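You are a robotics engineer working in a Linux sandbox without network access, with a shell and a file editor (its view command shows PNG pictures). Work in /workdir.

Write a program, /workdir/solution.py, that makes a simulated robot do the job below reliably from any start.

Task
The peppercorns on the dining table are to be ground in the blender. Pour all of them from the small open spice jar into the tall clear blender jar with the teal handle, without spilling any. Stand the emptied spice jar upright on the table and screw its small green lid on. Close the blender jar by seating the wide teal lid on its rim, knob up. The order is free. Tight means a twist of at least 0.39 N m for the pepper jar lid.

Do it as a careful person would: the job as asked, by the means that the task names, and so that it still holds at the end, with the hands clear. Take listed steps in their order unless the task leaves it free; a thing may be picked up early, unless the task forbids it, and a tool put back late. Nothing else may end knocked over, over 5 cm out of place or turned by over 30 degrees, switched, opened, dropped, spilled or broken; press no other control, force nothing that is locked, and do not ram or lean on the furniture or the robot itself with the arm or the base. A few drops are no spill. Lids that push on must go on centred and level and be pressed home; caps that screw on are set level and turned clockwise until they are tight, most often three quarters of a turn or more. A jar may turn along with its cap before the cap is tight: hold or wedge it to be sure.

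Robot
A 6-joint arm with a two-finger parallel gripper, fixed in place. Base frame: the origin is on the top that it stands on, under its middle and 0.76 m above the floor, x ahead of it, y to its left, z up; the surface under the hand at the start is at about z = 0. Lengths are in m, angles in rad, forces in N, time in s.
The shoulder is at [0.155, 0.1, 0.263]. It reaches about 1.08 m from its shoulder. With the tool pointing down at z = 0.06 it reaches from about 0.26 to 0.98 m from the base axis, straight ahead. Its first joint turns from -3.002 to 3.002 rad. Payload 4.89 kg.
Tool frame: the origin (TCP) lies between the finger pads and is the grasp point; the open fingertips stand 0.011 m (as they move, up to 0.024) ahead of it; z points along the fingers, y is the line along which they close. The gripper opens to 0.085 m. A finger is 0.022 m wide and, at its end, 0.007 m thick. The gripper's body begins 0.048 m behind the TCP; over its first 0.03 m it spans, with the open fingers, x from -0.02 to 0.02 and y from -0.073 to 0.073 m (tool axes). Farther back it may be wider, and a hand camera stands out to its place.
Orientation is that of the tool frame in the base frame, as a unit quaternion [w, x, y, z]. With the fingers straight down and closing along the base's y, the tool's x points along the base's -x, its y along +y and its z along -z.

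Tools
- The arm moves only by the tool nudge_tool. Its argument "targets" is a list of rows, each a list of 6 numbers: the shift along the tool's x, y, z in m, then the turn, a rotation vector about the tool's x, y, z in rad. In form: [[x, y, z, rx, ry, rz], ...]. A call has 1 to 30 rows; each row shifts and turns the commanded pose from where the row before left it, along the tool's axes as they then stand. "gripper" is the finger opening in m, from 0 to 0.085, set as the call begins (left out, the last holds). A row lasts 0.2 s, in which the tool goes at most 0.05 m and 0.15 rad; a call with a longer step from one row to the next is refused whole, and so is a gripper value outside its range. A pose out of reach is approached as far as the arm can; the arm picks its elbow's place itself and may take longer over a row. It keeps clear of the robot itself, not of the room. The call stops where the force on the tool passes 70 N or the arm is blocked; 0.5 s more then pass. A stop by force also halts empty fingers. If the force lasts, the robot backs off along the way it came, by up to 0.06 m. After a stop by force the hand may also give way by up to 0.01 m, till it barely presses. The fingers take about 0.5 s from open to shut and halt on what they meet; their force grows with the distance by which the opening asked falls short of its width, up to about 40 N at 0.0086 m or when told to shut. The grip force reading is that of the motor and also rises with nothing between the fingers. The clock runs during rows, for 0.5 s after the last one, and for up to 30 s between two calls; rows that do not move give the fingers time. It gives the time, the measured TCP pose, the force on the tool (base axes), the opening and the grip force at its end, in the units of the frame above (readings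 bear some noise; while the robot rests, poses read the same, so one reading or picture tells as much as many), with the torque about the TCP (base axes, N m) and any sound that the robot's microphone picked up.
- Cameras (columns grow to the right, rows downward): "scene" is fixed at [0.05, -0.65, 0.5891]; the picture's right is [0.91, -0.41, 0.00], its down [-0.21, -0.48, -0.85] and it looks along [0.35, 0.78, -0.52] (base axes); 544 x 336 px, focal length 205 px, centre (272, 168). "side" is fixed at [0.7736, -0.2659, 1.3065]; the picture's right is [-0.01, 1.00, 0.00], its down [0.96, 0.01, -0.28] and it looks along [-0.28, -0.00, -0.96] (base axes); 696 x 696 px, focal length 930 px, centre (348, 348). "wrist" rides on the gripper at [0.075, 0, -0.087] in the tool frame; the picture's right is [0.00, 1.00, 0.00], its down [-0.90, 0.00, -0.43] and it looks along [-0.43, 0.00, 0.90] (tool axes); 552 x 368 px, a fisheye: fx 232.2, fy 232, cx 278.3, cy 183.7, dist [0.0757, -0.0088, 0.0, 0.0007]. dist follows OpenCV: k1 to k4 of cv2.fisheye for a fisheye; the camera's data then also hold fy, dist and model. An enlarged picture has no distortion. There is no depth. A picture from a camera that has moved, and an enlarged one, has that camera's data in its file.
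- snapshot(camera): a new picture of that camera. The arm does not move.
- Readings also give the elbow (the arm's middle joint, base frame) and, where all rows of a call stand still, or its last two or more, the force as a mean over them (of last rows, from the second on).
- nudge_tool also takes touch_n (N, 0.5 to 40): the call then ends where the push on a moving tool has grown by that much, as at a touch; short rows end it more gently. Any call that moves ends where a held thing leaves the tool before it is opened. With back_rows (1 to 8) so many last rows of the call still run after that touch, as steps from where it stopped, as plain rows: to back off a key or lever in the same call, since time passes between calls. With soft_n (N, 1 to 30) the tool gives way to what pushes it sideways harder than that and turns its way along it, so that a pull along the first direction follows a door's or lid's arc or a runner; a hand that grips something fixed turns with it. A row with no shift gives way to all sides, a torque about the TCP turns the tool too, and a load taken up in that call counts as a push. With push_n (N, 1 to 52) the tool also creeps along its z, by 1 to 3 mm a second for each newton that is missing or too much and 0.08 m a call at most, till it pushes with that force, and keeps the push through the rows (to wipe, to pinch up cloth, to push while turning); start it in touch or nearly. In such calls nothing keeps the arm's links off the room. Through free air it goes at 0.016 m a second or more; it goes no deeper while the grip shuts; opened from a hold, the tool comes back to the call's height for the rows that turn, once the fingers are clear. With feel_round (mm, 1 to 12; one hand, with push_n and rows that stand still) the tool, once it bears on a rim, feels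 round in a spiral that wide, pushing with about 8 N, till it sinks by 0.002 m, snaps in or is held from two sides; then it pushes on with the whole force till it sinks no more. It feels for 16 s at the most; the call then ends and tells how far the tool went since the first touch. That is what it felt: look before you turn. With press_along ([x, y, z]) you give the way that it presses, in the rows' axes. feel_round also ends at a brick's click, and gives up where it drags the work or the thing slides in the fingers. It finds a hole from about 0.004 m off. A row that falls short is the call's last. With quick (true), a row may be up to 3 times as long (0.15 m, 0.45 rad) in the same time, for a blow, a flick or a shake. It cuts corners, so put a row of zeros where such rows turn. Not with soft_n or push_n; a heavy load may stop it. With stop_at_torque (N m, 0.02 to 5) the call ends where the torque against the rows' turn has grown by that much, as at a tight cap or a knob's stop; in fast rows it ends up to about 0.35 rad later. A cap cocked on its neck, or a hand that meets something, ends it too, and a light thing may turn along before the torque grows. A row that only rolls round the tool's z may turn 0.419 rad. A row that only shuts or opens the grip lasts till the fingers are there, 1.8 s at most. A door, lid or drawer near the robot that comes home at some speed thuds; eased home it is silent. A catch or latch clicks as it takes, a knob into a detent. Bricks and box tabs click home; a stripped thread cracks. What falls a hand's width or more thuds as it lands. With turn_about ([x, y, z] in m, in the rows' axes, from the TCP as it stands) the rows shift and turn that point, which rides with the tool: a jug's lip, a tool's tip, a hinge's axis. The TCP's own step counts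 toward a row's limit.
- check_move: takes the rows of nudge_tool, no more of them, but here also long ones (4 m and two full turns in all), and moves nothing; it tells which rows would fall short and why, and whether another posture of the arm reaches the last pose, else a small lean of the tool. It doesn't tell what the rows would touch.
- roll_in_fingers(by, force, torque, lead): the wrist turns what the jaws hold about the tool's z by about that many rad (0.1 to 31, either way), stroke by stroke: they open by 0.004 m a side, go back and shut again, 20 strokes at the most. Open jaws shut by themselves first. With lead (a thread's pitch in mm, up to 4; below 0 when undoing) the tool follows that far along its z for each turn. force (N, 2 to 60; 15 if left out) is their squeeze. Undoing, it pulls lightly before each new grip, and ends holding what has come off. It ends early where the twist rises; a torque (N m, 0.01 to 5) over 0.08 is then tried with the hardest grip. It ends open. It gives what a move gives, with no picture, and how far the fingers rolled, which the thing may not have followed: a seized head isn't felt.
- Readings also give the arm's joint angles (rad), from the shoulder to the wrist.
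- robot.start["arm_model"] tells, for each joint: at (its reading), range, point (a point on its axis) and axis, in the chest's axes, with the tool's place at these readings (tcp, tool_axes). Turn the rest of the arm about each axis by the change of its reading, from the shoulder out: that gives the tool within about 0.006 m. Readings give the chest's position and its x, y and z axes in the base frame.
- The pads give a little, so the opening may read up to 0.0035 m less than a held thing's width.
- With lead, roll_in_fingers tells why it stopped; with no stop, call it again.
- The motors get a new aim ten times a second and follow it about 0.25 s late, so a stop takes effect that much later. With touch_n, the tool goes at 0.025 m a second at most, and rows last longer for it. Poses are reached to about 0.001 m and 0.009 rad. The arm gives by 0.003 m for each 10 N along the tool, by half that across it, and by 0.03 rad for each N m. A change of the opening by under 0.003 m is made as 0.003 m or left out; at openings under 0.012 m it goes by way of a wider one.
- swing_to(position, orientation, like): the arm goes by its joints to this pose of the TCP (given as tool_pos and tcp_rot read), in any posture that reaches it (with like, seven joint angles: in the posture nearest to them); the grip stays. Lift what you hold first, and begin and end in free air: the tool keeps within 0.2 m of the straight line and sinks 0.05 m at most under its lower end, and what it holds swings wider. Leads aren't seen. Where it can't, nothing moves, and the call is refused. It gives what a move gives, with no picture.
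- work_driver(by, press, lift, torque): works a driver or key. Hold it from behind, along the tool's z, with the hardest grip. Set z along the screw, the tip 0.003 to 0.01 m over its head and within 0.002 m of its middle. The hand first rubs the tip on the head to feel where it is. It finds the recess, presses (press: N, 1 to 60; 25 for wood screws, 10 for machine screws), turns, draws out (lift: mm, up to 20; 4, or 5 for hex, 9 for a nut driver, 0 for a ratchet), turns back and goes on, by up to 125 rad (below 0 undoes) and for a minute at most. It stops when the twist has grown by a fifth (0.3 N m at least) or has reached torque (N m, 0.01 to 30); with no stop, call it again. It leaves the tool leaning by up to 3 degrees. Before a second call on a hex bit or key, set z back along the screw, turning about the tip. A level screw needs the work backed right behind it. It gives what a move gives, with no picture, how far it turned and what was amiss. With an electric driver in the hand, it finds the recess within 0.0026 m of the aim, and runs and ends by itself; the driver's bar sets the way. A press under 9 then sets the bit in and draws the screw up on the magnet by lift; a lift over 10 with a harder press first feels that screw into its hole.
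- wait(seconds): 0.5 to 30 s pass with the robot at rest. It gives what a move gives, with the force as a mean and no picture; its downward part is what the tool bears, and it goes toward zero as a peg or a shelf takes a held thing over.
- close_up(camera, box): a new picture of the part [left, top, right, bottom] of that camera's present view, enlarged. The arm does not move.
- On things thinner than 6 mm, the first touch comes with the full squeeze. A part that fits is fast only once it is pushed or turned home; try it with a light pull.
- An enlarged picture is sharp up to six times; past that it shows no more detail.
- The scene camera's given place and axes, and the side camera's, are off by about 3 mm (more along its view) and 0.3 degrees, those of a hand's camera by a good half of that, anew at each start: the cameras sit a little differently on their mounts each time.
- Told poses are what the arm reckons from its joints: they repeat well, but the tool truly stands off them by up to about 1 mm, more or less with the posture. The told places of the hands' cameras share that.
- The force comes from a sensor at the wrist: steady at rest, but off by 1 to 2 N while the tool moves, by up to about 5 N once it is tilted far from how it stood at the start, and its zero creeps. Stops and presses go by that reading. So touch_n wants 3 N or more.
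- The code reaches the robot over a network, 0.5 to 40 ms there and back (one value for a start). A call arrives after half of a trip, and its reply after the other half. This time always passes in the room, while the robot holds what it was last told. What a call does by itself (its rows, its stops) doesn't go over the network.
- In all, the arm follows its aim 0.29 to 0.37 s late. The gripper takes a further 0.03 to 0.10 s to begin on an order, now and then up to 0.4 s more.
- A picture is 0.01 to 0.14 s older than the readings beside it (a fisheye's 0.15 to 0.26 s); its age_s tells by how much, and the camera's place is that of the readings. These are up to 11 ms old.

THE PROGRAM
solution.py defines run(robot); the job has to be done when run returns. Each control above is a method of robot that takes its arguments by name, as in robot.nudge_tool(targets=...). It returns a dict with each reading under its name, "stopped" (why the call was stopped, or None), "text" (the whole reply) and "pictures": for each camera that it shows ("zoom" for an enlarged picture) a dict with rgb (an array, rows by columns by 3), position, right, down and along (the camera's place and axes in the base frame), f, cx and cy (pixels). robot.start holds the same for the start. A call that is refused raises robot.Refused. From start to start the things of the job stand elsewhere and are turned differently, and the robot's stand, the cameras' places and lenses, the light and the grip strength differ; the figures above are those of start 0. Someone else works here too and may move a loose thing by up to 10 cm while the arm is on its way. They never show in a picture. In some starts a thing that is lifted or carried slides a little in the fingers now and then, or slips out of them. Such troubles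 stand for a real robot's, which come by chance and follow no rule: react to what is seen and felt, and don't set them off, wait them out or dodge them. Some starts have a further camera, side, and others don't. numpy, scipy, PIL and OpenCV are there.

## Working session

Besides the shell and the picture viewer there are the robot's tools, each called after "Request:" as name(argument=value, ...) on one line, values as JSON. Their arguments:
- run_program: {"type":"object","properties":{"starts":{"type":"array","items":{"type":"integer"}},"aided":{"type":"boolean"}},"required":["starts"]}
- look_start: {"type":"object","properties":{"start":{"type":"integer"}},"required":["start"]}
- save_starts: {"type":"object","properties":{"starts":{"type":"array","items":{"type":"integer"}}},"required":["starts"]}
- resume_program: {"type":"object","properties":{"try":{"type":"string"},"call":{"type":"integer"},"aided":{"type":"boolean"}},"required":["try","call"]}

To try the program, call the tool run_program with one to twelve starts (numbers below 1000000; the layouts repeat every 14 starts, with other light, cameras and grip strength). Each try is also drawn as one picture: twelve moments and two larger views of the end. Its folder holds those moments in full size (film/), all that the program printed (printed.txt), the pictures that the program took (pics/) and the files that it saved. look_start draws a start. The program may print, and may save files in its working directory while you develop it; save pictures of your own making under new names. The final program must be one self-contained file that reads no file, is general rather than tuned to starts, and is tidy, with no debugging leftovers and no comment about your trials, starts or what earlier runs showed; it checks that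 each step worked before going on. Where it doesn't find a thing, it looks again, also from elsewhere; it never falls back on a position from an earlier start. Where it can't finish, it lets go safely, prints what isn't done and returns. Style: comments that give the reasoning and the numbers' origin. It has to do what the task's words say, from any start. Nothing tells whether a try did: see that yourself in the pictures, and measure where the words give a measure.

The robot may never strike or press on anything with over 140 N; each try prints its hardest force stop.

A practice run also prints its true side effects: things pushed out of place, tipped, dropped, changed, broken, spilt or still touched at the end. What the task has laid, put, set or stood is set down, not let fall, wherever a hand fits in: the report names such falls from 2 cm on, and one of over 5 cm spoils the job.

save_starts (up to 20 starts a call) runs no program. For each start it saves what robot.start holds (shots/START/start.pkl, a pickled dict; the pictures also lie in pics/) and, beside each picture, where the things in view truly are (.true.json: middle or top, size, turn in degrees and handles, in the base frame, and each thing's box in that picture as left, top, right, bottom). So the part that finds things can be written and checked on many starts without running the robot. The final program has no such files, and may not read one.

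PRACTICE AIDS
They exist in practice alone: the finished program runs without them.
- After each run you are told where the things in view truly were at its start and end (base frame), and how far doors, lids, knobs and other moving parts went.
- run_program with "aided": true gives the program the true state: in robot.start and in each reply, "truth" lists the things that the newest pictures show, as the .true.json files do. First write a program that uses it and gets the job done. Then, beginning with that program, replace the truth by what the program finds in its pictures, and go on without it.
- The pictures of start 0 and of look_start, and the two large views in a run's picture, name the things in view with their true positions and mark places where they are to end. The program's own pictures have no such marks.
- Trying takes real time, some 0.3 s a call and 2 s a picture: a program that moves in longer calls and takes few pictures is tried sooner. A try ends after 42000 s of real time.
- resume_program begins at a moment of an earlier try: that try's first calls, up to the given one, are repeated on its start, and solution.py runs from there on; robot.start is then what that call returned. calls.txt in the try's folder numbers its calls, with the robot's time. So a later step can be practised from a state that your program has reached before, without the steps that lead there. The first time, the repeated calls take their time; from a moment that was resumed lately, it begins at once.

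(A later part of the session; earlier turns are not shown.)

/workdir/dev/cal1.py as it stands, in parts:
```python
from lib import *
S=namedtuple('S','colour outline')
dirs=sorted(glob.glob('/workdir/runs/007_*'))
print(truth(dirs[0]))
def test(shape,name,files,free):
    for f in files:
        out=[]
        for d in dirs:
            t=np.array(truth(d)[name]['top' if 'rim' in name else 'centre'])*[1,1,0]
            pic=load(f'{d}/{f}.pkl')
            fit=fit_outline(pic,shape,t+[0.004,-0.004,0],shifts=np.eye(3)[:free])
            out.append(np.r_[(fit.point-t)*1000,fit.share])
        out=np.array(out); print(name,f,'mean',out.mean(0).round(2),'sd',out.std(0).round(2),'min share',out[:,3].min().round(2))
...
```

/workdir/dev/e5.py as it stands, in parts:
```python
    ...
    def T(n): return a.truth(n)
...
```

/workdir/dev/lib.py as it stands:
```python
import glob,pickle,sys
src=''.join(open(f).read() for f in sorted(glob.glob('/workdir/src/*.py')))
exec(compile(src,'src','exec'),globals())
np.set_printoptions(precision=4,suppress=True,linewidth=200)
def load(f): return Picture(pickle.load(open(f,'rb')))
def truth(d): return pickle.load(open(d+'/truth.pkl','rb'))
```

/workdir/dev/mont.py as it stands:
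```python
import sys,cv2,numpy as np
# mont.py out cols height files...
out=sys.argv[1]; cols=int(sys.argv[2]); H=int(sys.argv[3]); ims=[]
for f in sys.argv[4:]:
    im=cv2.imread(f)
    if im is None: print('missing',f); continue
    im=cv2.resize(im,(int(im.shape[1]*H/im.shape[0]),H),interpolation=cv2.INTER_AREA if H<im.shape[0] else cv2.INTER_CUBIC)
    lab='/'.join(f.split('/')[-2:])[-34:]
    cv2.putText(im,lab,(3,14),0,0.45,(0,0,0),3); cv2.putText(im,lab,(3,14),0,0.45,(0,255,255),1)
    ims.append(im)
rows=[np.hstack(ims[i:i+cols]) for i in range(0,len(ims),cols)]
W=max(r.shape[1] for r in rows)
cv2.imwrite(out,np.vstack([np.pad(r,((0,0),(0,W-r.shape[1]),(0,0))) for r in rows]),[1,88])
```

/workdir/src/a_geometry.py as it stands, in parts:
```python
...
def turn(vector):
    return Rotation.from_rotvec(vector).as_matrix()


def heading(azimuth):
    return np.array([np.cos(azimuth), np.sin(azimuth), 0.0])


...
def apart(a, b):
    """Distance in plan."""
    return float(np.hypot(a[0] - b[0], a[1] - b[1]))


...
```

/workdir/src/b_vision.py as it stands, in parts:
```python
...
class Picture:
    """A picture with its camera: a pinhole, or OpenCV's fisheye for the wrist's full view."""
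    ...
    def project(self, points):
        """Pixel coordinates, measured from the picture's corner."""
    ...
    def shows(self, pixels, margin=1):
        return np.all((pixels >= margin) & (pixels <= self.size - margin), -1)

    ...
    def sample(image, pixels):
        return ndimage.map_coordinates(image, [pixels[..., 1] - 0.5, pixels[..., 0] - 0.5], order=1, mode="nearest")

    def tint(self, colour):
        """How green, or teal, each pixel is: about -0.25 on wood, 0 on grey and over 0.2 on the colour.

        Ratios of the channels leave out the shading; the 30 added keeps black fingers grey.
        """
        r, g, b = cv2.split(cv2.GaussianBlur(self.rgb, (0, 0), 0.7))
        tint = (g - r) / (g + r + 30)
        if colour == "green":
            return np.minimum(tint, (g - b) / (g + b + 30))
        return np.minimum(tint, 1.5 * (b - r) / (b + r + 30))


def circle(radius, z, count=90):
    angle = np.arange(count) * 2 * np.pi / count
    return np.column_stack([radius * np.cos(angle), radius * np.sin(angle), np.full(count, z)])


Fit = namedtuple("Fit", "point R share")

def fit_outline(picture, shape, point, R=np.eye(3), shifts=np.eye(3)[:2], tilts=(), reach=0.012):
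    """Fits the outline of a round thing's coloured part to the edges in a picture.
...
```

```bash
cd /workdir; ls runs/004_start2/*.png runs/005_start2/*.png runs/006_start2/*.png | xargs -n1 basename | tr '\n' ' '; python dev/mont.py tmp/m.jpg 4 330 runs/004_start2/{pre,held,injar,inbl}.png runs/005_start2/{capheld,capup,over}.png runs/006_start2/lidup.png runs/003_start0/{z_jar,z_lid,z_bl}.png runs/007_start1/sc_bl.png; cat dev/e3.py | head -70
```

```text
after.png at.png back.png film.png held.png inbl.png injar.png lifted.png p_0.png p_00.png p_01.png p_02.png p_03.png p_04.png p_05.png p_06.png p_07.png p_08.png p_09.png p_10.png pre.png ps_00.png ps_01.png ps_02.png ps_03.png ps_04.png ps_05.png ps_06.png ps_07.png ps_08.png ps_09.png ps_10.png survey.png capheld.png capup.png done.png endz.png film.png liddone.png liddonez.png lidover.png lidtouch.png lidup.png lidz.png lidz2.png lidz3.png over.png overz.png s.png touch.png touchz.png turn0.png turn1.png turn10.png turn11.png turn12.png turn13.png turn2.png turn3.png turn4.png turn5.png turn6.png turn7.png turn8.png turn9.png capunder.png film.png liddone.png liddonez.png lidover.png lidtouch.png lidup.png lidz2.png s.png tipz.png def fix(a,p,R,n=2):
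    for i in range(n):
        if np.linalg.norm(a.p-p)>0.0004 or np.linalg.norm(Rot.from_matrix(a.R@R.T).as_rotvec())>0.004: a.go(p,R)
def run(robot):
    a=A(robot); a.pics=robot.start['pictures']
    bl=np.array(a.truth('blender jar rim')['top']); jar=np.array(a.truth('pepper jar')['centre']); lid=np.array(a.truth('blender lid')['centre'])
    R=down(-0.8)
    a.go([0.33,-0.2,0.25],R); a.go([0.33,-0.2,0.04],R)
    for w in (0.085,0.075,0.062,0.045,0.033):
        a.call('nudge_tool',targets=[[0]*6]*2,gripper=w)
        a.go([0.33,-0.2,0.0],R,v=0.002,touch_n=3); print('TIP',w,a.p,a.r['wrist_force']); a.go([0.33,-0.2,0.028],R)
    a.go([0.33,-0.2,0.22],R,gripper=0.085)
    a.go([0.48,-0.48,0.22],R); a.snap('s'); cap=np.array(a.truth('pepper jar lid')['centre']); print(a.truth('pepper jar lid'))
    g=np.array([cap[0],cap[1],0.021])
    a.go(g+[0,0,0.05],R); fix(a,g+[0,0,0.05],R); a.go(g,R,v=0.01); fix(a,g,R)
    a.call('nudge_tool',targets=[[0]*6]*4,gripper=0.0); a.snap('capheld'); print(a.truth('pepper jar lid'))
    a.go(g+[0,0,0.13],R); a.snap('capup'); print(a.truth('pepper jar lid'))
    R=down(1.6)
    t=np.array([jar[0],jar[1],0.098+0.021+0.01])
    a.go(t+[0,0,0.02],R); a.go(t,R); fix(a,t,R); a.snap('over'); print(a.truth('pepper jar lid')); a.zoom('overz','scene',jar+[0,0,0.04],0.08)
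    a.go(t-[0,0,0.03],R,v=0.002,touch_n=4); a.snap('touch'); print(a.truth('pepper jar lid'),a.truth('pepper jar'))
    a.zoom('touchz','scene',jar+[0,0,0.04],0.08)
    a.call('nudge_tool',targets=[[0]*6]*5,push_n=20)
    for i in range(14):
        a.call('nudge_tool',targets=[[0,0,0,0,0,0.1]]*4,push_n=40,stop_at_torque=0.6)
        st=a.r['stopped']; a.snap('turn%d'%i); print(a.truth('pepper jar lid'),a.truth('pepper jar'))
        if st: break
    a.zoom('endz','scene',jar+[0,0,0.04],0.08)
    a.call('wait',seconds=0.5)
    a.call('nudge_tool',targets=[[0]*6]*3,gripper=0.085)
    a.go(a.p+[0,0,0.15],a.R); a.snap('done'); print(a.truth('pepper jar lid'),a.truth('pepper jar'))
    # blender lid
    R=down(-0.6)
    g=np.array([lid[0],lid[1],0.049])
    a.go(g+[0,0,0.2],R,gripper=0.06); a.go(g,R,v=0.03); fix(a,g,R)
    a.call('nudge_tool',targets=[[0]*6]*4,gripper=0.0)
    a.go(g+[0,0,0.22],R); a.snap('lidup'); print(a.truth('blender lid'))
    a.go([0.25,-0.4,0.45],R); a.zoom('lidz','scene',a.p-[0,0,0.03],0.1)
    a.go([0.25,-0.4,0.45],R@rv([0.8,0,0]));a.zoom('lidz2','scene',a.p-[0,0,0.03],0.1)
    a.go([0.25,-0.4,0.45],R@rv([0,0.9,0]));a.zoom('lidz3','scene',a.p-[0,0,0.03],0.1)
    t=np.array([bl[0],bl[1],0.19+0.049+0.02]); a.go(t+[0,0,0.03],R); a.go(t,R); fix(a,t,R); a.zoom('lidover','scene',bl,0.12)
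    a.go(t-[0,0,0.05],R,v=0.002,touch_n=4); a.snap('lidtouch'); print(a.truth('blender lid'),a.truth('blender jar'))
    for f in (8,20,40):
        a.call('nudge_tool',targets=[[0]*6]*6,push_n=f);  a.snap('lidtouch'); print(a.truth('blender lid'),a.truth('blender jar'))
    a.call('nudge_tool',targets=[[0]*6]*3,gripper=0.06)
    a.go(a.p+[0,0,0.12],a.R); a.snap('liddone'); print(a.truth('blender lid')); a.zoom('liddonez','scene',bl,0.12)
```

View /workdir/tmp/m.jpg

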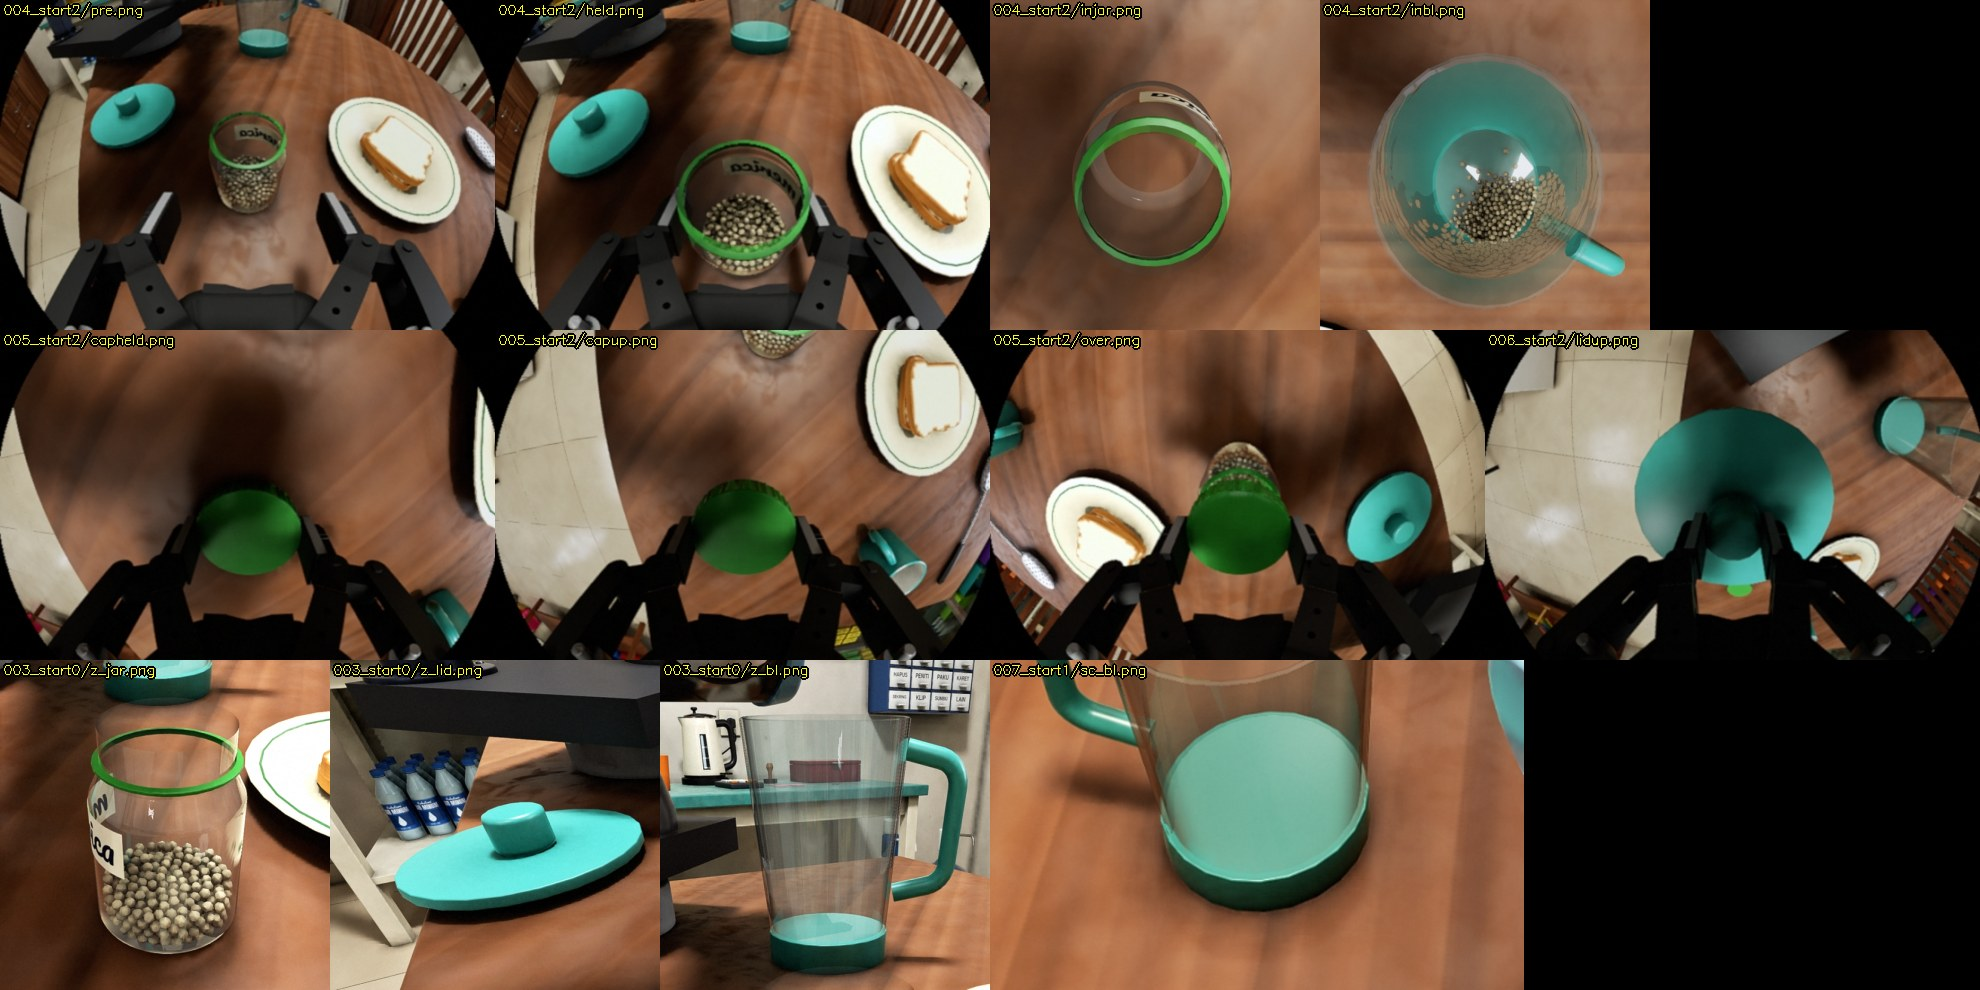

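```bash
cd /workdir/dev; cat > cal2.py <<'E'
from lib import *
from scipy.optimize import least_squares
import copy
S=namedtuple('S','colour outline')
dirs=sorted(glob.glob('/workdir/runs/007_*'))
def edges(picture,shape,point,span=7):
    tint=picture.tint(shape.colour)
    rings=np.array([circle(r,z) for r,z in shape.outline]).reshape(-1,3)
    pixels=picture.project(point+rings)
    hull=cv2.convexHull(pixels.astype(np.float32),returnPoints=False)[:,0]
    pixels=pixels[hull]
    along=picture.project(point+rings[hull]+1e-3*np.cross(UP,rings[hull]))-pixels
    normal=along[:,::-1]*[1,-1]/np.linalg.norm(along,axis=1,keepdims=True)
    normal*=np.sign(np.sum(normal*(pixels-pixels.mean(0)),1,keepdims=True))
    offsets=np.arange(-span-3,span+3.1,0.5)
    values=picture.sample(tint,pixels[:,None]+offsets[:,None]*normal[:,None])
    fall=-ndimage.gaussian_filter1d(values,2,axis=1,order=1,mode='nearest')
    best=6+np.argmax(fall[:,6:-6],1); window=best[:,None]+np.arange(-6,7)
    w=np.maximum(np.take_along_axis(fall,window,1),0); err=(w**2*offsets[window]).sum(1)/np.maximum((w**2).sum(1),1e-12)
    ok=(w.sum(1)>0.08)&picture.shows(pixels,3)
    return hull[ok],(pixels+err[:,None]*normal)[ok],normal[ok]
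shapes={'cap':('pepper jar lid','green',[0.0312,0.001,0.0312,0.014],['cap_0','cap_1','cap_2']),
 'jar':('pepper jar','green',[0.0307,0.081,0.0307,0.085],['jar_0','jar_1','jar_2']),
 'lid':('blender lid','teal',[0.0717,0.008,0.0717,0.016],['lid_0','sv_lid']),
 'bl':('blender jar rim','teal',[0.054,0.0,0.054,0.022],['bl_0','bl_1'])}
names=list(shapes)
obs=[]; T=np.zeros((len(dirs),4,3))
for i,d in enumerate(dirs):
    for j,n in enumerate(names):
        name,col,par,files=shapes[n]
        t=np.array(truth(d)[name]['top' if 'rim' in name else 'centre'])*[1,1,0]; T[i,j]=t
        sh=S(col,[par[:2],par[2:]])
        for f in files:
            pic=load(f'{d}/{f}.pkl'); fit=fit_outline(pic,sh,t,shifts=np.eye(3)[:2 if n=='bl' else 3])
            if fit.share>0.25: obs.append((i,j,pic,*edges(pic,sh,fit.point),f))
            pic.rgb=None
N=len(dirs)
def unpack(x): return x[:16].reshape(4,4),x[16:16+6*N].reshape(N,6),x[16+6*N:].reshape(N,4,2)
P0=np.array([shapes[n][2] for n in names])
def res(x,split=False):
    P,C,O=unpack(x); out=[]
    P=P0+P*1e-3
    for i,j,pic,hull,px,nm,f in obs:
        q=copy.copy(pic); q.position=pic.position+C[i,:3]*1e-3@pic.axes; q.axes=turn(C[i,3:]*1e-3)@pic.axes
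        rings=np.r_[circle(P[j,0],P[j,1]),circle(P[j,2],P[j,3])][hull]+T[i,j]+np.r_[O[i,j]*1e-3,0]
        sc=pic.focal[0]/np.linalg.norm(T[i,j]-pic.position)*1e-3
        out.append(np.sum((q.project(rings)-px)*nm,1)/sc/0.5)
    if split: return out
    return np.concatenate(out+[(C/[1.5,1.5,2,3,3,3]).ravel()*0.5,O.ravel()/0.5*0.5,unpack(x)[0].ravel()*0.05])
r=least_squares(res,np.zeros(16+14*N),loss='soft_l1',f_scale=0.6,max_nfev=12)
P,C,O=unpack(r.x); print(P0+P*1e-3); print('C mean',C.mean(0),'sd',C.std(0)); print('O',O.mean(0),O.std(0))
out=res(r.x,True)
for f in sorted(set(o[-1] for o in obs)): 
    e=np.concatenate([a for a,o in zip(out,obs) if o[-1]==f])*0.5; print(f,len(e),'median',np.median(e).round(3),'mad',np.median(abs(e)).round(3))
E
time python cal2.py
```

```text
[[0.0314 0.0011 0.0313 0.0139]
 [0.0312 0.0822 0.0313 0.0824]
 [0.0716 0.008  0.072  0.016 ]
 [0.0552 0.     0.0555 0.0246]]
C mean [ 0.0469 -0.1017  0.005  -0.5458  0.1804 -0.2776] sd [0.8509 1.1408 1.4976 1.6193 1.6805 1.0906]
O [[ 0.0701 -0.0054]
 [ 0.0353  0.049 ]
 [ 0.4851  0.0669]
 [-0.2626 -0.0271]] [[0.3944 0.4615]
 [0.3833 0.4132]
 [0.7204 1.0095]
 [0.5728 1.0296]]
bl_0 681 median 0.016 mad 0.205
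bl_1 652 median -0.031 mad 0.231
cap_0 1080 median 0.046 mad 0.097
cap_1 1080 median -0.009 mad 0.14
cap_2 1104 median -0.013 mad 0.128
jar_0 1080 median 0.078 mad 0.107
jar_1 1080 median -0.096 mad 0.125
jar_2 1103 median 0.018 mad 0.134
lid_0 1104 median 0.002 mad 0.294
sv_lid 1102 median 0.026 mad 0.228
real	0m21.734s
user	0m23.067s
sys	0m1.072s
```

```bash
cd /workdir/dev; cat > t1.py <<'E'
from lib import *
ims=[]
for s in (0,3,8,12):
    st=pickle.load(open(f'/workdir/shots/{s}/start.pkl','rb'))
    row=[]
    for cam in ('wrist','scene'):
        pic=Picture(st['pictures'][cam])
        a=pic.rgb.astype(np.uint8)[:336,:544]
        t=np.dstack([np.clip(128+500*pic.tint('green'),0,255)]*3).astype(np.uint8)[:336,:544]
        row+= [a[:,:,::-1],t]
    ims.append(np.hstack(row)); print(s,list(st['pictures']),st['tool_pos'])
cv2.imwrite('/workdir/tmp/m.jpg',cv2.resize(np.vstack(ims),None,fx=0.85,fy=0.85,interpolation=cv2.INTER_AREA))
E
python t1.py
```

```text
0 ['scene', 'wrist', 'side'] [0.4473, -0.1861, 0.5232]
3 ['scene', 'wrist', 'side'] [0.4726, 0.0428, 0.5577]
8 ['scene', 'wrist', 'side'] [0.4263, -0.1689, 0.5608]
12 ['scene', 'wrist', 'side'] [0.3144, -0.4642, 0.4654]
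```

View /workdir/tmp/m.jpg

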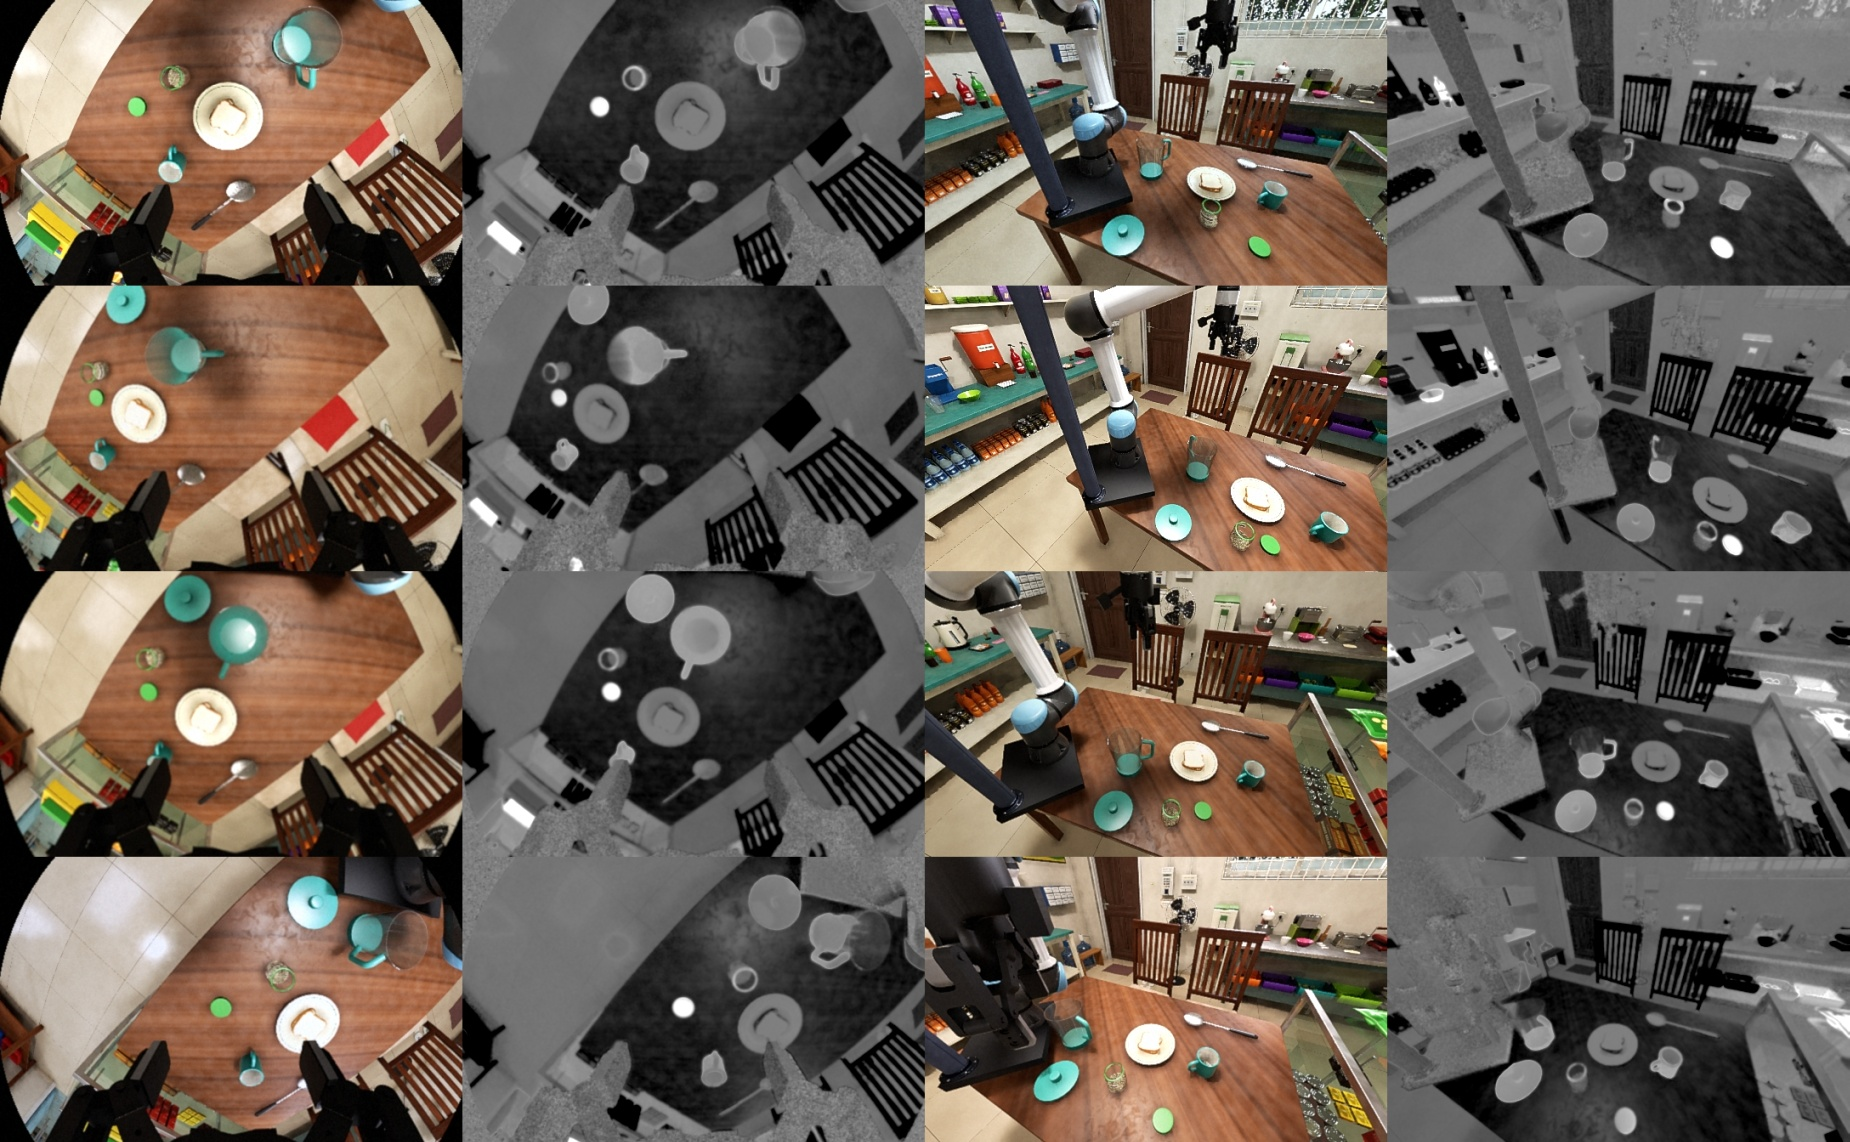

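```bash
cd /workdir; python - <<'E'
s=open('src/b_vision.py').read()
old=s[s.index('    def tint(self, colour):'):s.index('def circle(')]
new='''    def tint(self, colour):
        """How green, teal or brown each pixel is: 0 on grey, and 0.15 or more on the colour.

        Ratios of the channels leave out the shading; the 30 added keeps the black fingers grey.
        """
        r, g, b = cv2.split(cv2.GaussianBlur(self.rgb, (0, 0), 0.7))
        if colour == "green":
            return (g - np.maximum(b, (r + b) / 2)) / (g + (r + b) / 2 + 30) * 1.5
        if colour == "teal":
            return np.minimum((g - r) / (g + r + 30), 1.5 * (b - r) / (b + r + 30))
        return (r - g) / (r + g + 30)


'''
s=s.replace(old,new)
s=s.replace('''Fit = namedtuple(''','''def table_grid(z=0.0):
    """Points 3 mm apart over the part of the table that the arm can work on."""
    x, y = np.meshgrid(np.arange(-0.1, 0.9, CELL), np.arange(-0.8, 0.5, CELL), indexing="ij")
    return np.stack([x, y, np.full_like(x, z)], -1)


def likeness(picture, shape):
    """For each point of the grid: how much of the shape's outline, stood there, has its colour inside only."""
    tint = np.maximum(picture.tint(shape.colour), -0.05)
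    score = 0.0
    for radius, z in shape.outline:
        pixels = picture.project(table_grid(z))
        plan = np.where(picture.shows(pixels), picture.sample(tint, pixels), np.nan).astype(np.float32)

        def round_about(r):
            return np.array([np.roll(plan, -np.rint(step / CELL).astype(int), (0, 1)) for step in circle(r, 0, 24)[:, :2]])

        inside = round_about(radius - (0 if shape.hollow else 0.005))
        outside = round_about(radius + 0.007)
        if shape.hollow:
            outside = np.maximum(outside, round_about(radius - 0.01))
        score = np.fmax(score, np.minimum((inside - outside) / (0.08 if shape.hollow else 0.2), 1))
    return score.mean(0)


def likely_places(pictures, shape, count=3):
    """The few places on the table where the pictures, taken together, most look like the shape."""
    score = sum(ndimage.maximum_filter(likeness(picture, shape) ** 2, 3) for picture in pictures)
    score = ndimage.gaussian_filter(score, 1)
    peaks = (score == ndimage.maximum_filter(score, 21)) & (score > 0.1)
    return table_grid()[peaks][np.argsort(-score[peaks])][:count], np.sort(score[peaks])[::-1][:count]


Fit = namedtuple(''')
open('src/b_vision.py','w').write(s)
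open('src/a0_head.py','w').write('')
E
rm src/a0_head.py
cat > src/a_shapes.py <<'E'


CELL = 0.003
Shape = namedtuple("Shape", "name colour outline hollow radius height")
JAR = Shape("spice jar", "green", [(0.03125, 0.0823)], True, 0.034, 0.098)
CAP = Shape("green lid", "green", [(0.03135, 0.001), (0.03135, 0.014)], False, 0.0315, 0.015)
BLENDER = Shape("blender jar", "teal", [(0.0553, 0.0), (0.0553, 0.0246)], False, 0.065, 0.19)
LID = Shape("teal lid", "teal", [(0.0718, 0.008), (0.0718, 0.016)], False, 0.072, 0.043)
E
cat > dev/t2.py <<'E'
from lib import *
import json,time
names={'spice jar':'pepper jar','green lid':'pepper jar lid','blender jar':'blender jar rim','teal lid':'blender lid'}
for d in sorted(glob.glob('/workdir/runs/007_*')):
    s=d.split('start')[1]; tr=truth(d)
    st=pickle.load(open(f'/workdir/shots/{s}/start.pkl','rb'))
    for lab,pics in (('start',[Picture(st['pictures'][c]) for c in ('wrist','scene')]),('surv ',[load(d+'/survey.pkl')])):
        o=f'{s:>2} {lab}'; t0=time.time()
        for sh in (JAR,CAP,BLENDER,LID):
            t=tr[names[sh.name]]; t=t.get('top',t.get('centre'))
            pl,sc=likely_places(pics,sh)
            o+=' | '+' '.join(('*%.2f(%d)'%(c,apart(p,t)*1000) if apart(p,t)<0.02 else '%.2f'%c) for p,c in zip(pl,sc)).ljust(22)
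        print(o,'%.1f'%(time.time()-t0))
E
cd dev; python t2.py
```

```text
 1 start | *0.83(4)               | *1.80(3) 0.44 0.43     | *0.71(2) 0.63 0.53     | *1.07(2) 0.23 0.22     0.7
 1 surv  | *0.65(1)               | *1.00(1) 0.23 0.22     | 0.32 0.31 *0.28(9)     | *1.00(2) 0.13 0.12     0.3
10 start | *0.92(3)               | *2.00(3) 0.57 0.41     | *1.33(6) 0.44 0.38     | *1.02(5) 0.49 0.23     0.5
10 surv  | *0.88(3)               | *1.00(3) 0.29 0.27     | 0.32 0.31 0.17         | *1.00(3) 0.11          0.3
11 start | *0.84(4)               | *1.97(4) 0.39 0.30     | *0.88(9) 0.68 0.58     | *1.51(6) 0.40 0.20     0.5
11 surv  | *0.69(2)               | *1.00(1) 0.33 0.24     | *0.45(1) 0.35 0.27     | *0.88(3) 0.18 0.12     0.3
12 start | *1.39(2)               | *1.89(3) 0.45 0.26     | *1.51(3) 0.67 0.41     | *1.67(3) 0.56 0.15     0.5
12 surv  | *0.66(4)               | *1.00(3) 0.32 0.16     | 0.35 0.18 0.17         | *0.92(4) 0.12          0.3
13 start | *1.44(2)               | *2.00(1) 0.39 0.27     | *0.91(2) 0.61 0.50     | *0.96(1) 0.50 0.22     0.5
13 surv  | *0.65(4)               | *1.00(3) 0.31 0.18     | 0.32 *0.31(6) 0.27     | *0.99(5) 0.13 0.11     0.3
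 3 start | *1.23(3)               | *1.99(2) 0.42 0.33     | *0.90(7) 0.73 0.61     | *1.15(7) 0.27 0.20     0.5
 3 surv  | *0.76(0)               | *1.00(2) 0.27 0.26     | 0.33 0.22 0.17         | *0.99(4) 0.12 0.11     0.3
 4 start | *1.22(3)               | *1.98(4) 0.58 0.32     | *0.72(2) 0.63 0.44     | *0.74(5) 0.47 0.20     0.6
 4 surv  | *0.85(2)               | *1.00(2) 0.30 0.23     | *0.63(2) 0.31 0.16     | *0.80(2) 0.17 0.13     0.3
 5 start | *1.09(2)               | *1.54(3) 0.38 0.32     | *0.83(4) 0.81 0.48     | *0.89(2) 0.39 0.22     0.5
 5 surv  | *0.62(2)               | *1.00(5) 0.27 0.14     | *0.47(4) 0.34 0.32     | *0.90(2) 0.22 0.15     0.3
 6 start | *1.02(2)               | *1.99(3) 0.40 0.32     | 0.80 *0.77(2) 0.36     | *0.70(6) 0.22 0.22     0.5
 6 surv  | *0.88(2)               | *1.00(3) 0.30 0.21     | 0.32 0.32 0.31         | *1.00(3) 0.23 0.14     0.3
 7 start | *1.24(1)               | *2.00(3) 0.44 0.29     | *0.78(9) 0.64 0.52     | *1.75(0) 0.31 0.18     0.4
 7 surv  | *0.72(1)               | *1.00(1) 0.27 0.23     | 0.32 0.30 *0.28(5)     | *1.00(3) 0.14 0.13     0.2
 8 start | *1.06(1)               | *1.99(1) 0.51 0.33     | *0.85(8) 0.59 0.36     | *1.79(2) 0.44 0.17     0.4
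 8 surv  | *0.83(1)               | *1.00(2) 0.25 0.23     | 0.31 0.23 0.17         | *1.00(2) 0.20 0.11     0.3
 9 start | *1.46(2)               | *2.00(1) 0.51 0.34     | *1.47(4) 0.52 0.52     | *1.81(3) 0.40 0.23     0.5
 9 surv  | *0.82(3)               | *1.00(3) 0.33 0.21     | *0.47(4) 0.34 0.32     | *0.97(3) 0.19 0.15     0.3
```

```bash
cd /workdir; cat >> src/b_vision.py <<'E'


def handle_azimuth(pictures, foot):
    """Which way the blender's handle stands out: where its bow is teal and the air beside it is not."""
    azimuths = np.arange(120) * np.pi / 60
    score = np.zeros(len(azimuths))
    out = np.array([heading(a) for a in azimuths])[:, None]
    bow = foot + HANDLE_BOW[:, :1] * out + HANDLE_BOW[:, 1:] * UP
    for picture in pictures:
        tint = np.clip(picture.tint("teal"), 0, 0.3)
        pixels = picture.project(bow)
        along = np.gradient(pixels, axis=1)
        across = along[..., ::-1] * [1, -1] / np.maximum(np.linalg.norm(along, axis=-1, keepdims=True), 1e-9)
        across *= 0.02 * picture.focal[0] / np.linalg.norm(bow - picture.position, axis=-1, keepdims=True)
        on, left, right = (picture.sample(tint, pixels + k * across) for k in (0, 1, -1))
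        score += np.mean((2 * on - left - right) * picture.shows(pixels), 1)
    return azimuths[np.argmax(score)], score.max()
E
cat >> src/a_shapes.py <<'E'
HANDLE_BOW = np.array([(0.075, 0.17), (0.095, 0.168), (0.108, 0.155), (0.11, 0.13), (0.108, 0.105), (0.105, 0.08), (0.092, 0.064), (0.072, 0.06)])
E
cat > dev/t3.py <<'E'
from lib import *
dirs=sorted(glob.glob('/workdir/runs/007_*'))
def test(shape,name,files,free,off=(0.004,-0.004,0)):
    for f in files:
        out=[]
        for d in dirs:
            t=np.array(truth(d)[name]['top' if 'rim' in name else 'centre'])*[1,1,0]
            pic=load(f'{d}/{f}.pkl')
            fit=fit_outline(pic,shape,t+off,shifts=np.eye(3)[:free])
            out.append(np.r_[(fit.point-t)*1000,fit.share])
        out=np.array(out); print(name,f,'mean',out.mean(0).round(2),'sd',out.std(0).round(2),'min share',out[:,3].min().round(2))
test(CAP,'pepper jar lid',['cap_0','cap_1','cap_2','survey'],2)
test(CAP,'pepper jar lid',['cap_0','cap_1','cap_2'],3)
test(JAR,'pepper jar',['jar_0','jar_1','jar_2','sv_jar'],2)
test(JAR,'pepper jar',['jar_0','jar_1','jar_2','sv_jar'],3)
test(LID,'blender lid',['lid_0','sv_lid'],3)
test(BLENDER,'blender jar rim',['bl_0','bl_1','bl_2','bl_3','sv_bl','sc_bl'],2)
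test(BLENDER,'blender jar rim',['bl_0','bl_1','bl_2','sc_bl'],3)
test(BLENDER,'blender lid',['lid_0','sv_lid'],2,(0.012,0.01,0))
for d in dirs:
    s=d.split('start')[1]; tr=truth(d); st=pickle.load(open(f'/workdir/shots/{s}/start.pkl','rb'))
    foot=np.array(tr['blender jar rim']['top'])*[1,1,0]; o=''
    for pics in ([Picture(st['pictures'][c]) for c in ('wrist','scene')],[load(d+'/survey.pkl')],[load(d+'/scene.pkl')],[load(d+'/blview.pkl')]):
        a,sc=handle_azimuth(pics,foot+[0.003,0.002,0]); o+='%6d %.2f'%((np.degrees(a)-tr['blender jar']['yaw']+180)%360-180,sc)
    print(s,o)
E
cd dev; python t3.py
```

```text
pepper jar lid cap_0 mean [-0.2  -0.1   0.    0.97] sd [1.01 1.3  0.   0.07] min share 0.77
pepper jar lid cap_1 mean [0.17 0.02 0.   0.98] sd [1.43 1.26 0.   0.07] min share 0.73
pepper jar lid cap_2 mean [ 0.23 -0.11  0.    0.96] sd [1.16 1.33 0.   0.09] min share 0.66
pepper jar lid survey mean [ 0.56 -0.85  0.    1.  ] sd [1.75 2.13 0.   0.  ] min share 1.0
pepper jar lid cap_0 mean [-0.1  -0.15 -0.63  1.  ] sd [0.99 1.27 1.22 0.  ] min share 1.0
pepper jar lid cap_1 mean [ 0.27  0.09 -0.31  1.  ] sd [1.45 1.21 1.3  0.  ] min share 1.0
pepper jar lid cap_2 mean [ 0.21 -0.16 -0.03  1.  ] sd [1.16 1.37 1.37 0.  ] min share 1.0
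pepper jar jar_0 mean [-0.08  0.01  0.    0.95] sd [1.28 1.21 0.   0.16] min share 0.43
pepper jar jar_1 mean [0.06 0.02 0.   0.91] sd [1.35 1.3  0.   0.18] min share 0.39
pepper jar jar_2 mean [ 0.22 -0.03  0.    0.96] sd [0.9  1.32 0.   0.11] min share 0.61
pepper jar sv_jar mean [ 0.43 -0.29  0.    0.99] sd [1.42 1.92 0.   0.02] min share 0.93
pepper jar jar_0 mean [-0.12 -0.06  0.31  1.  ] sd [1.18 1.14 1.29 0.  ] min share 1.0
pepper jar jar_1 mean [0.19 0.13 0.8  1.  ] sd [1.27 1.24 1.36 0.  ] min share 1.0
pepper jar jar_2 mean [0.07 0.05 0.71 1.  ] sd [0.88 1.35 1.19 0.  ] min share 0.99
pepper jar sv_jar mean [0.12 1.05 3.13 1.  ] sd [1.41 1.66 1.66 0.  ] min share 1.0
blender lid lid_0 mean [0.66 0.34 0.47 0.92] sd [1.28 1.63 1.62 0.05] min share 0.8
blender lid sv_lid mean [ 0.73 -0.39  0.45  0.96] sd [1.83 2.13 1.46 0.04] min share 0.85
blender jar rim bl_0 mean [-0.33  0.67  0.    0.53] sd [1.24 1.53 0.   0.06] min share 0.38
blender jar rim bl_1 mean [-0.46  1.13  0.    0.57] sd [1.43 1.53 0.   0.06] min share 0.49
blender jar rim bl_2 mean [-0.52  0.57  0.    0.47] sd [1.28 1.46 0.   0.07] min share 0.39
blender jar rim bl_3 mean [-0.2   1.25  0.    0.41] sd [1.63 1.65 0.   0.08] min share 0.33
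blender jar rim sv_bl mean [0.55 0.39 0.   0.46] sd [2.4  2.97 0.   0.22] min share 0.0
blender jar rim sc_bl mean [-0.6   0.58  0.    0.6 ] sd [3.53 4.21 0.   0.16] min share 0.4
blender jar rim bl_0 mean [ 0.38 -2.56  5.9   0.92] sd [1.35 1.42 1.66 0.04] min share 0.82
blender jar rim bl_1 mean [ 0.17 -1.47  5.16  0.89] sd [1.45 1.59 1.47 0.07] min share 0.73
blender jar rim bl_2 mean [ 0.04 -0.76  5.3   0.82] sd [1.44 1.52 1.46 0.03] min share 0.75
blender jar rim sc_bl mean [-3.01 -5.02  7.39  0.84] sd [4.08 3.59 4.07 0.08] min share 0.62
blender lid lid_0 mean [ 6.87 14.01  0.    0.21] sd [4.52 3.1  0.   0.02] min share 0.17
blender lid sv_lid mean [12.48  7.92  0.    0.13] sd [2.99 3.91 0.   0.02] min share 0.09
1     -2 0.69    -2 0.38   106 0.10    -2 0.52
10      0 0.28    -3 0.57     3 0.24     0 0.32
11      0 0.85    -3 0.34    -3 0.30     3 0.30
12     -5 0.80    -5 0.53    -5 0.30     1 0.40
13      1 0.79     1 0.09     4 0.49   109 0.08
3      2 0.51     2 0.50   161 0.16     2 0.41
4      0 0.86    -3 0.29     0 0.27    -3 0.45
5      5 0.59    -1 0.35     8 0.38   122 0.09
6     -3 0.51    -3 0.52  -159 0.15     3 0.51
7     -1 0.36    -1 0.43    -7 0.13    -4 0.57
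8     -1 0.66    -1 0.53  -100 0.19    -1 0.56
9      3 0.53     3 0.50     3 0.15     3 0.42
```

```bash
cd /workdir/dev; sed -i "s/\[0.054,0.0,0.054,0.022\]/[0.0562,0.0,0.0562,0.0246]/; s/\[0.0307,0.081,0.0307,0.085\]/[0.0313,0.0821,0.0313,0.0825]/; s/shifts=np.eye(3)\[:2 if n=='bl' else 3\]/shifts=np.eye(3)/" cal2.py; python cal2.py
```

```text
[[ 0.0315  0.0011  0.0313  0.0137]
 [ 0.0313  0.0822  0.0314  0.0822]
 [ 0.0716  0.008   0.072   0.0159]
 [ 0.0553 -0.      0.0555  0.027 ]]
C mean [ 0.0509 -0.1582  0.0824 -0.4951  0.1364 -0.1041] sd [0.8371 1.14   1.506  1.2772 1.5058 0.7084]
O [[ 0.0813 -0.0213]
 [ 0.0372  0.0424]
 [ 0.4931  0.0296]
 [-0.2743 -0.0269]] [[0.3891 0.4606]
 [0.3843 0.4127]
 [0.7683 1.0777]
 [0.6523 1.0763]]
bl_0 1078 median 0.005 mad 0.177
bl_1 1072 median 0.01 mad 0.179
cap_0 1080 median 0.047 mad 0.106
cap_1 1080 median -0.003 mad 0.139
cap_2 1104 median -0.011 mad 0.134
jar_0 1080 median 0.088 mad 0.119
jar_1 1080 median -0.099 mad 0.126
jar_2 1103 median 0.019 mad 0.136
lid_0 1104 median -0.015 mad 0.296
sv_lid 1102 median 0.019 mad 0.232
```

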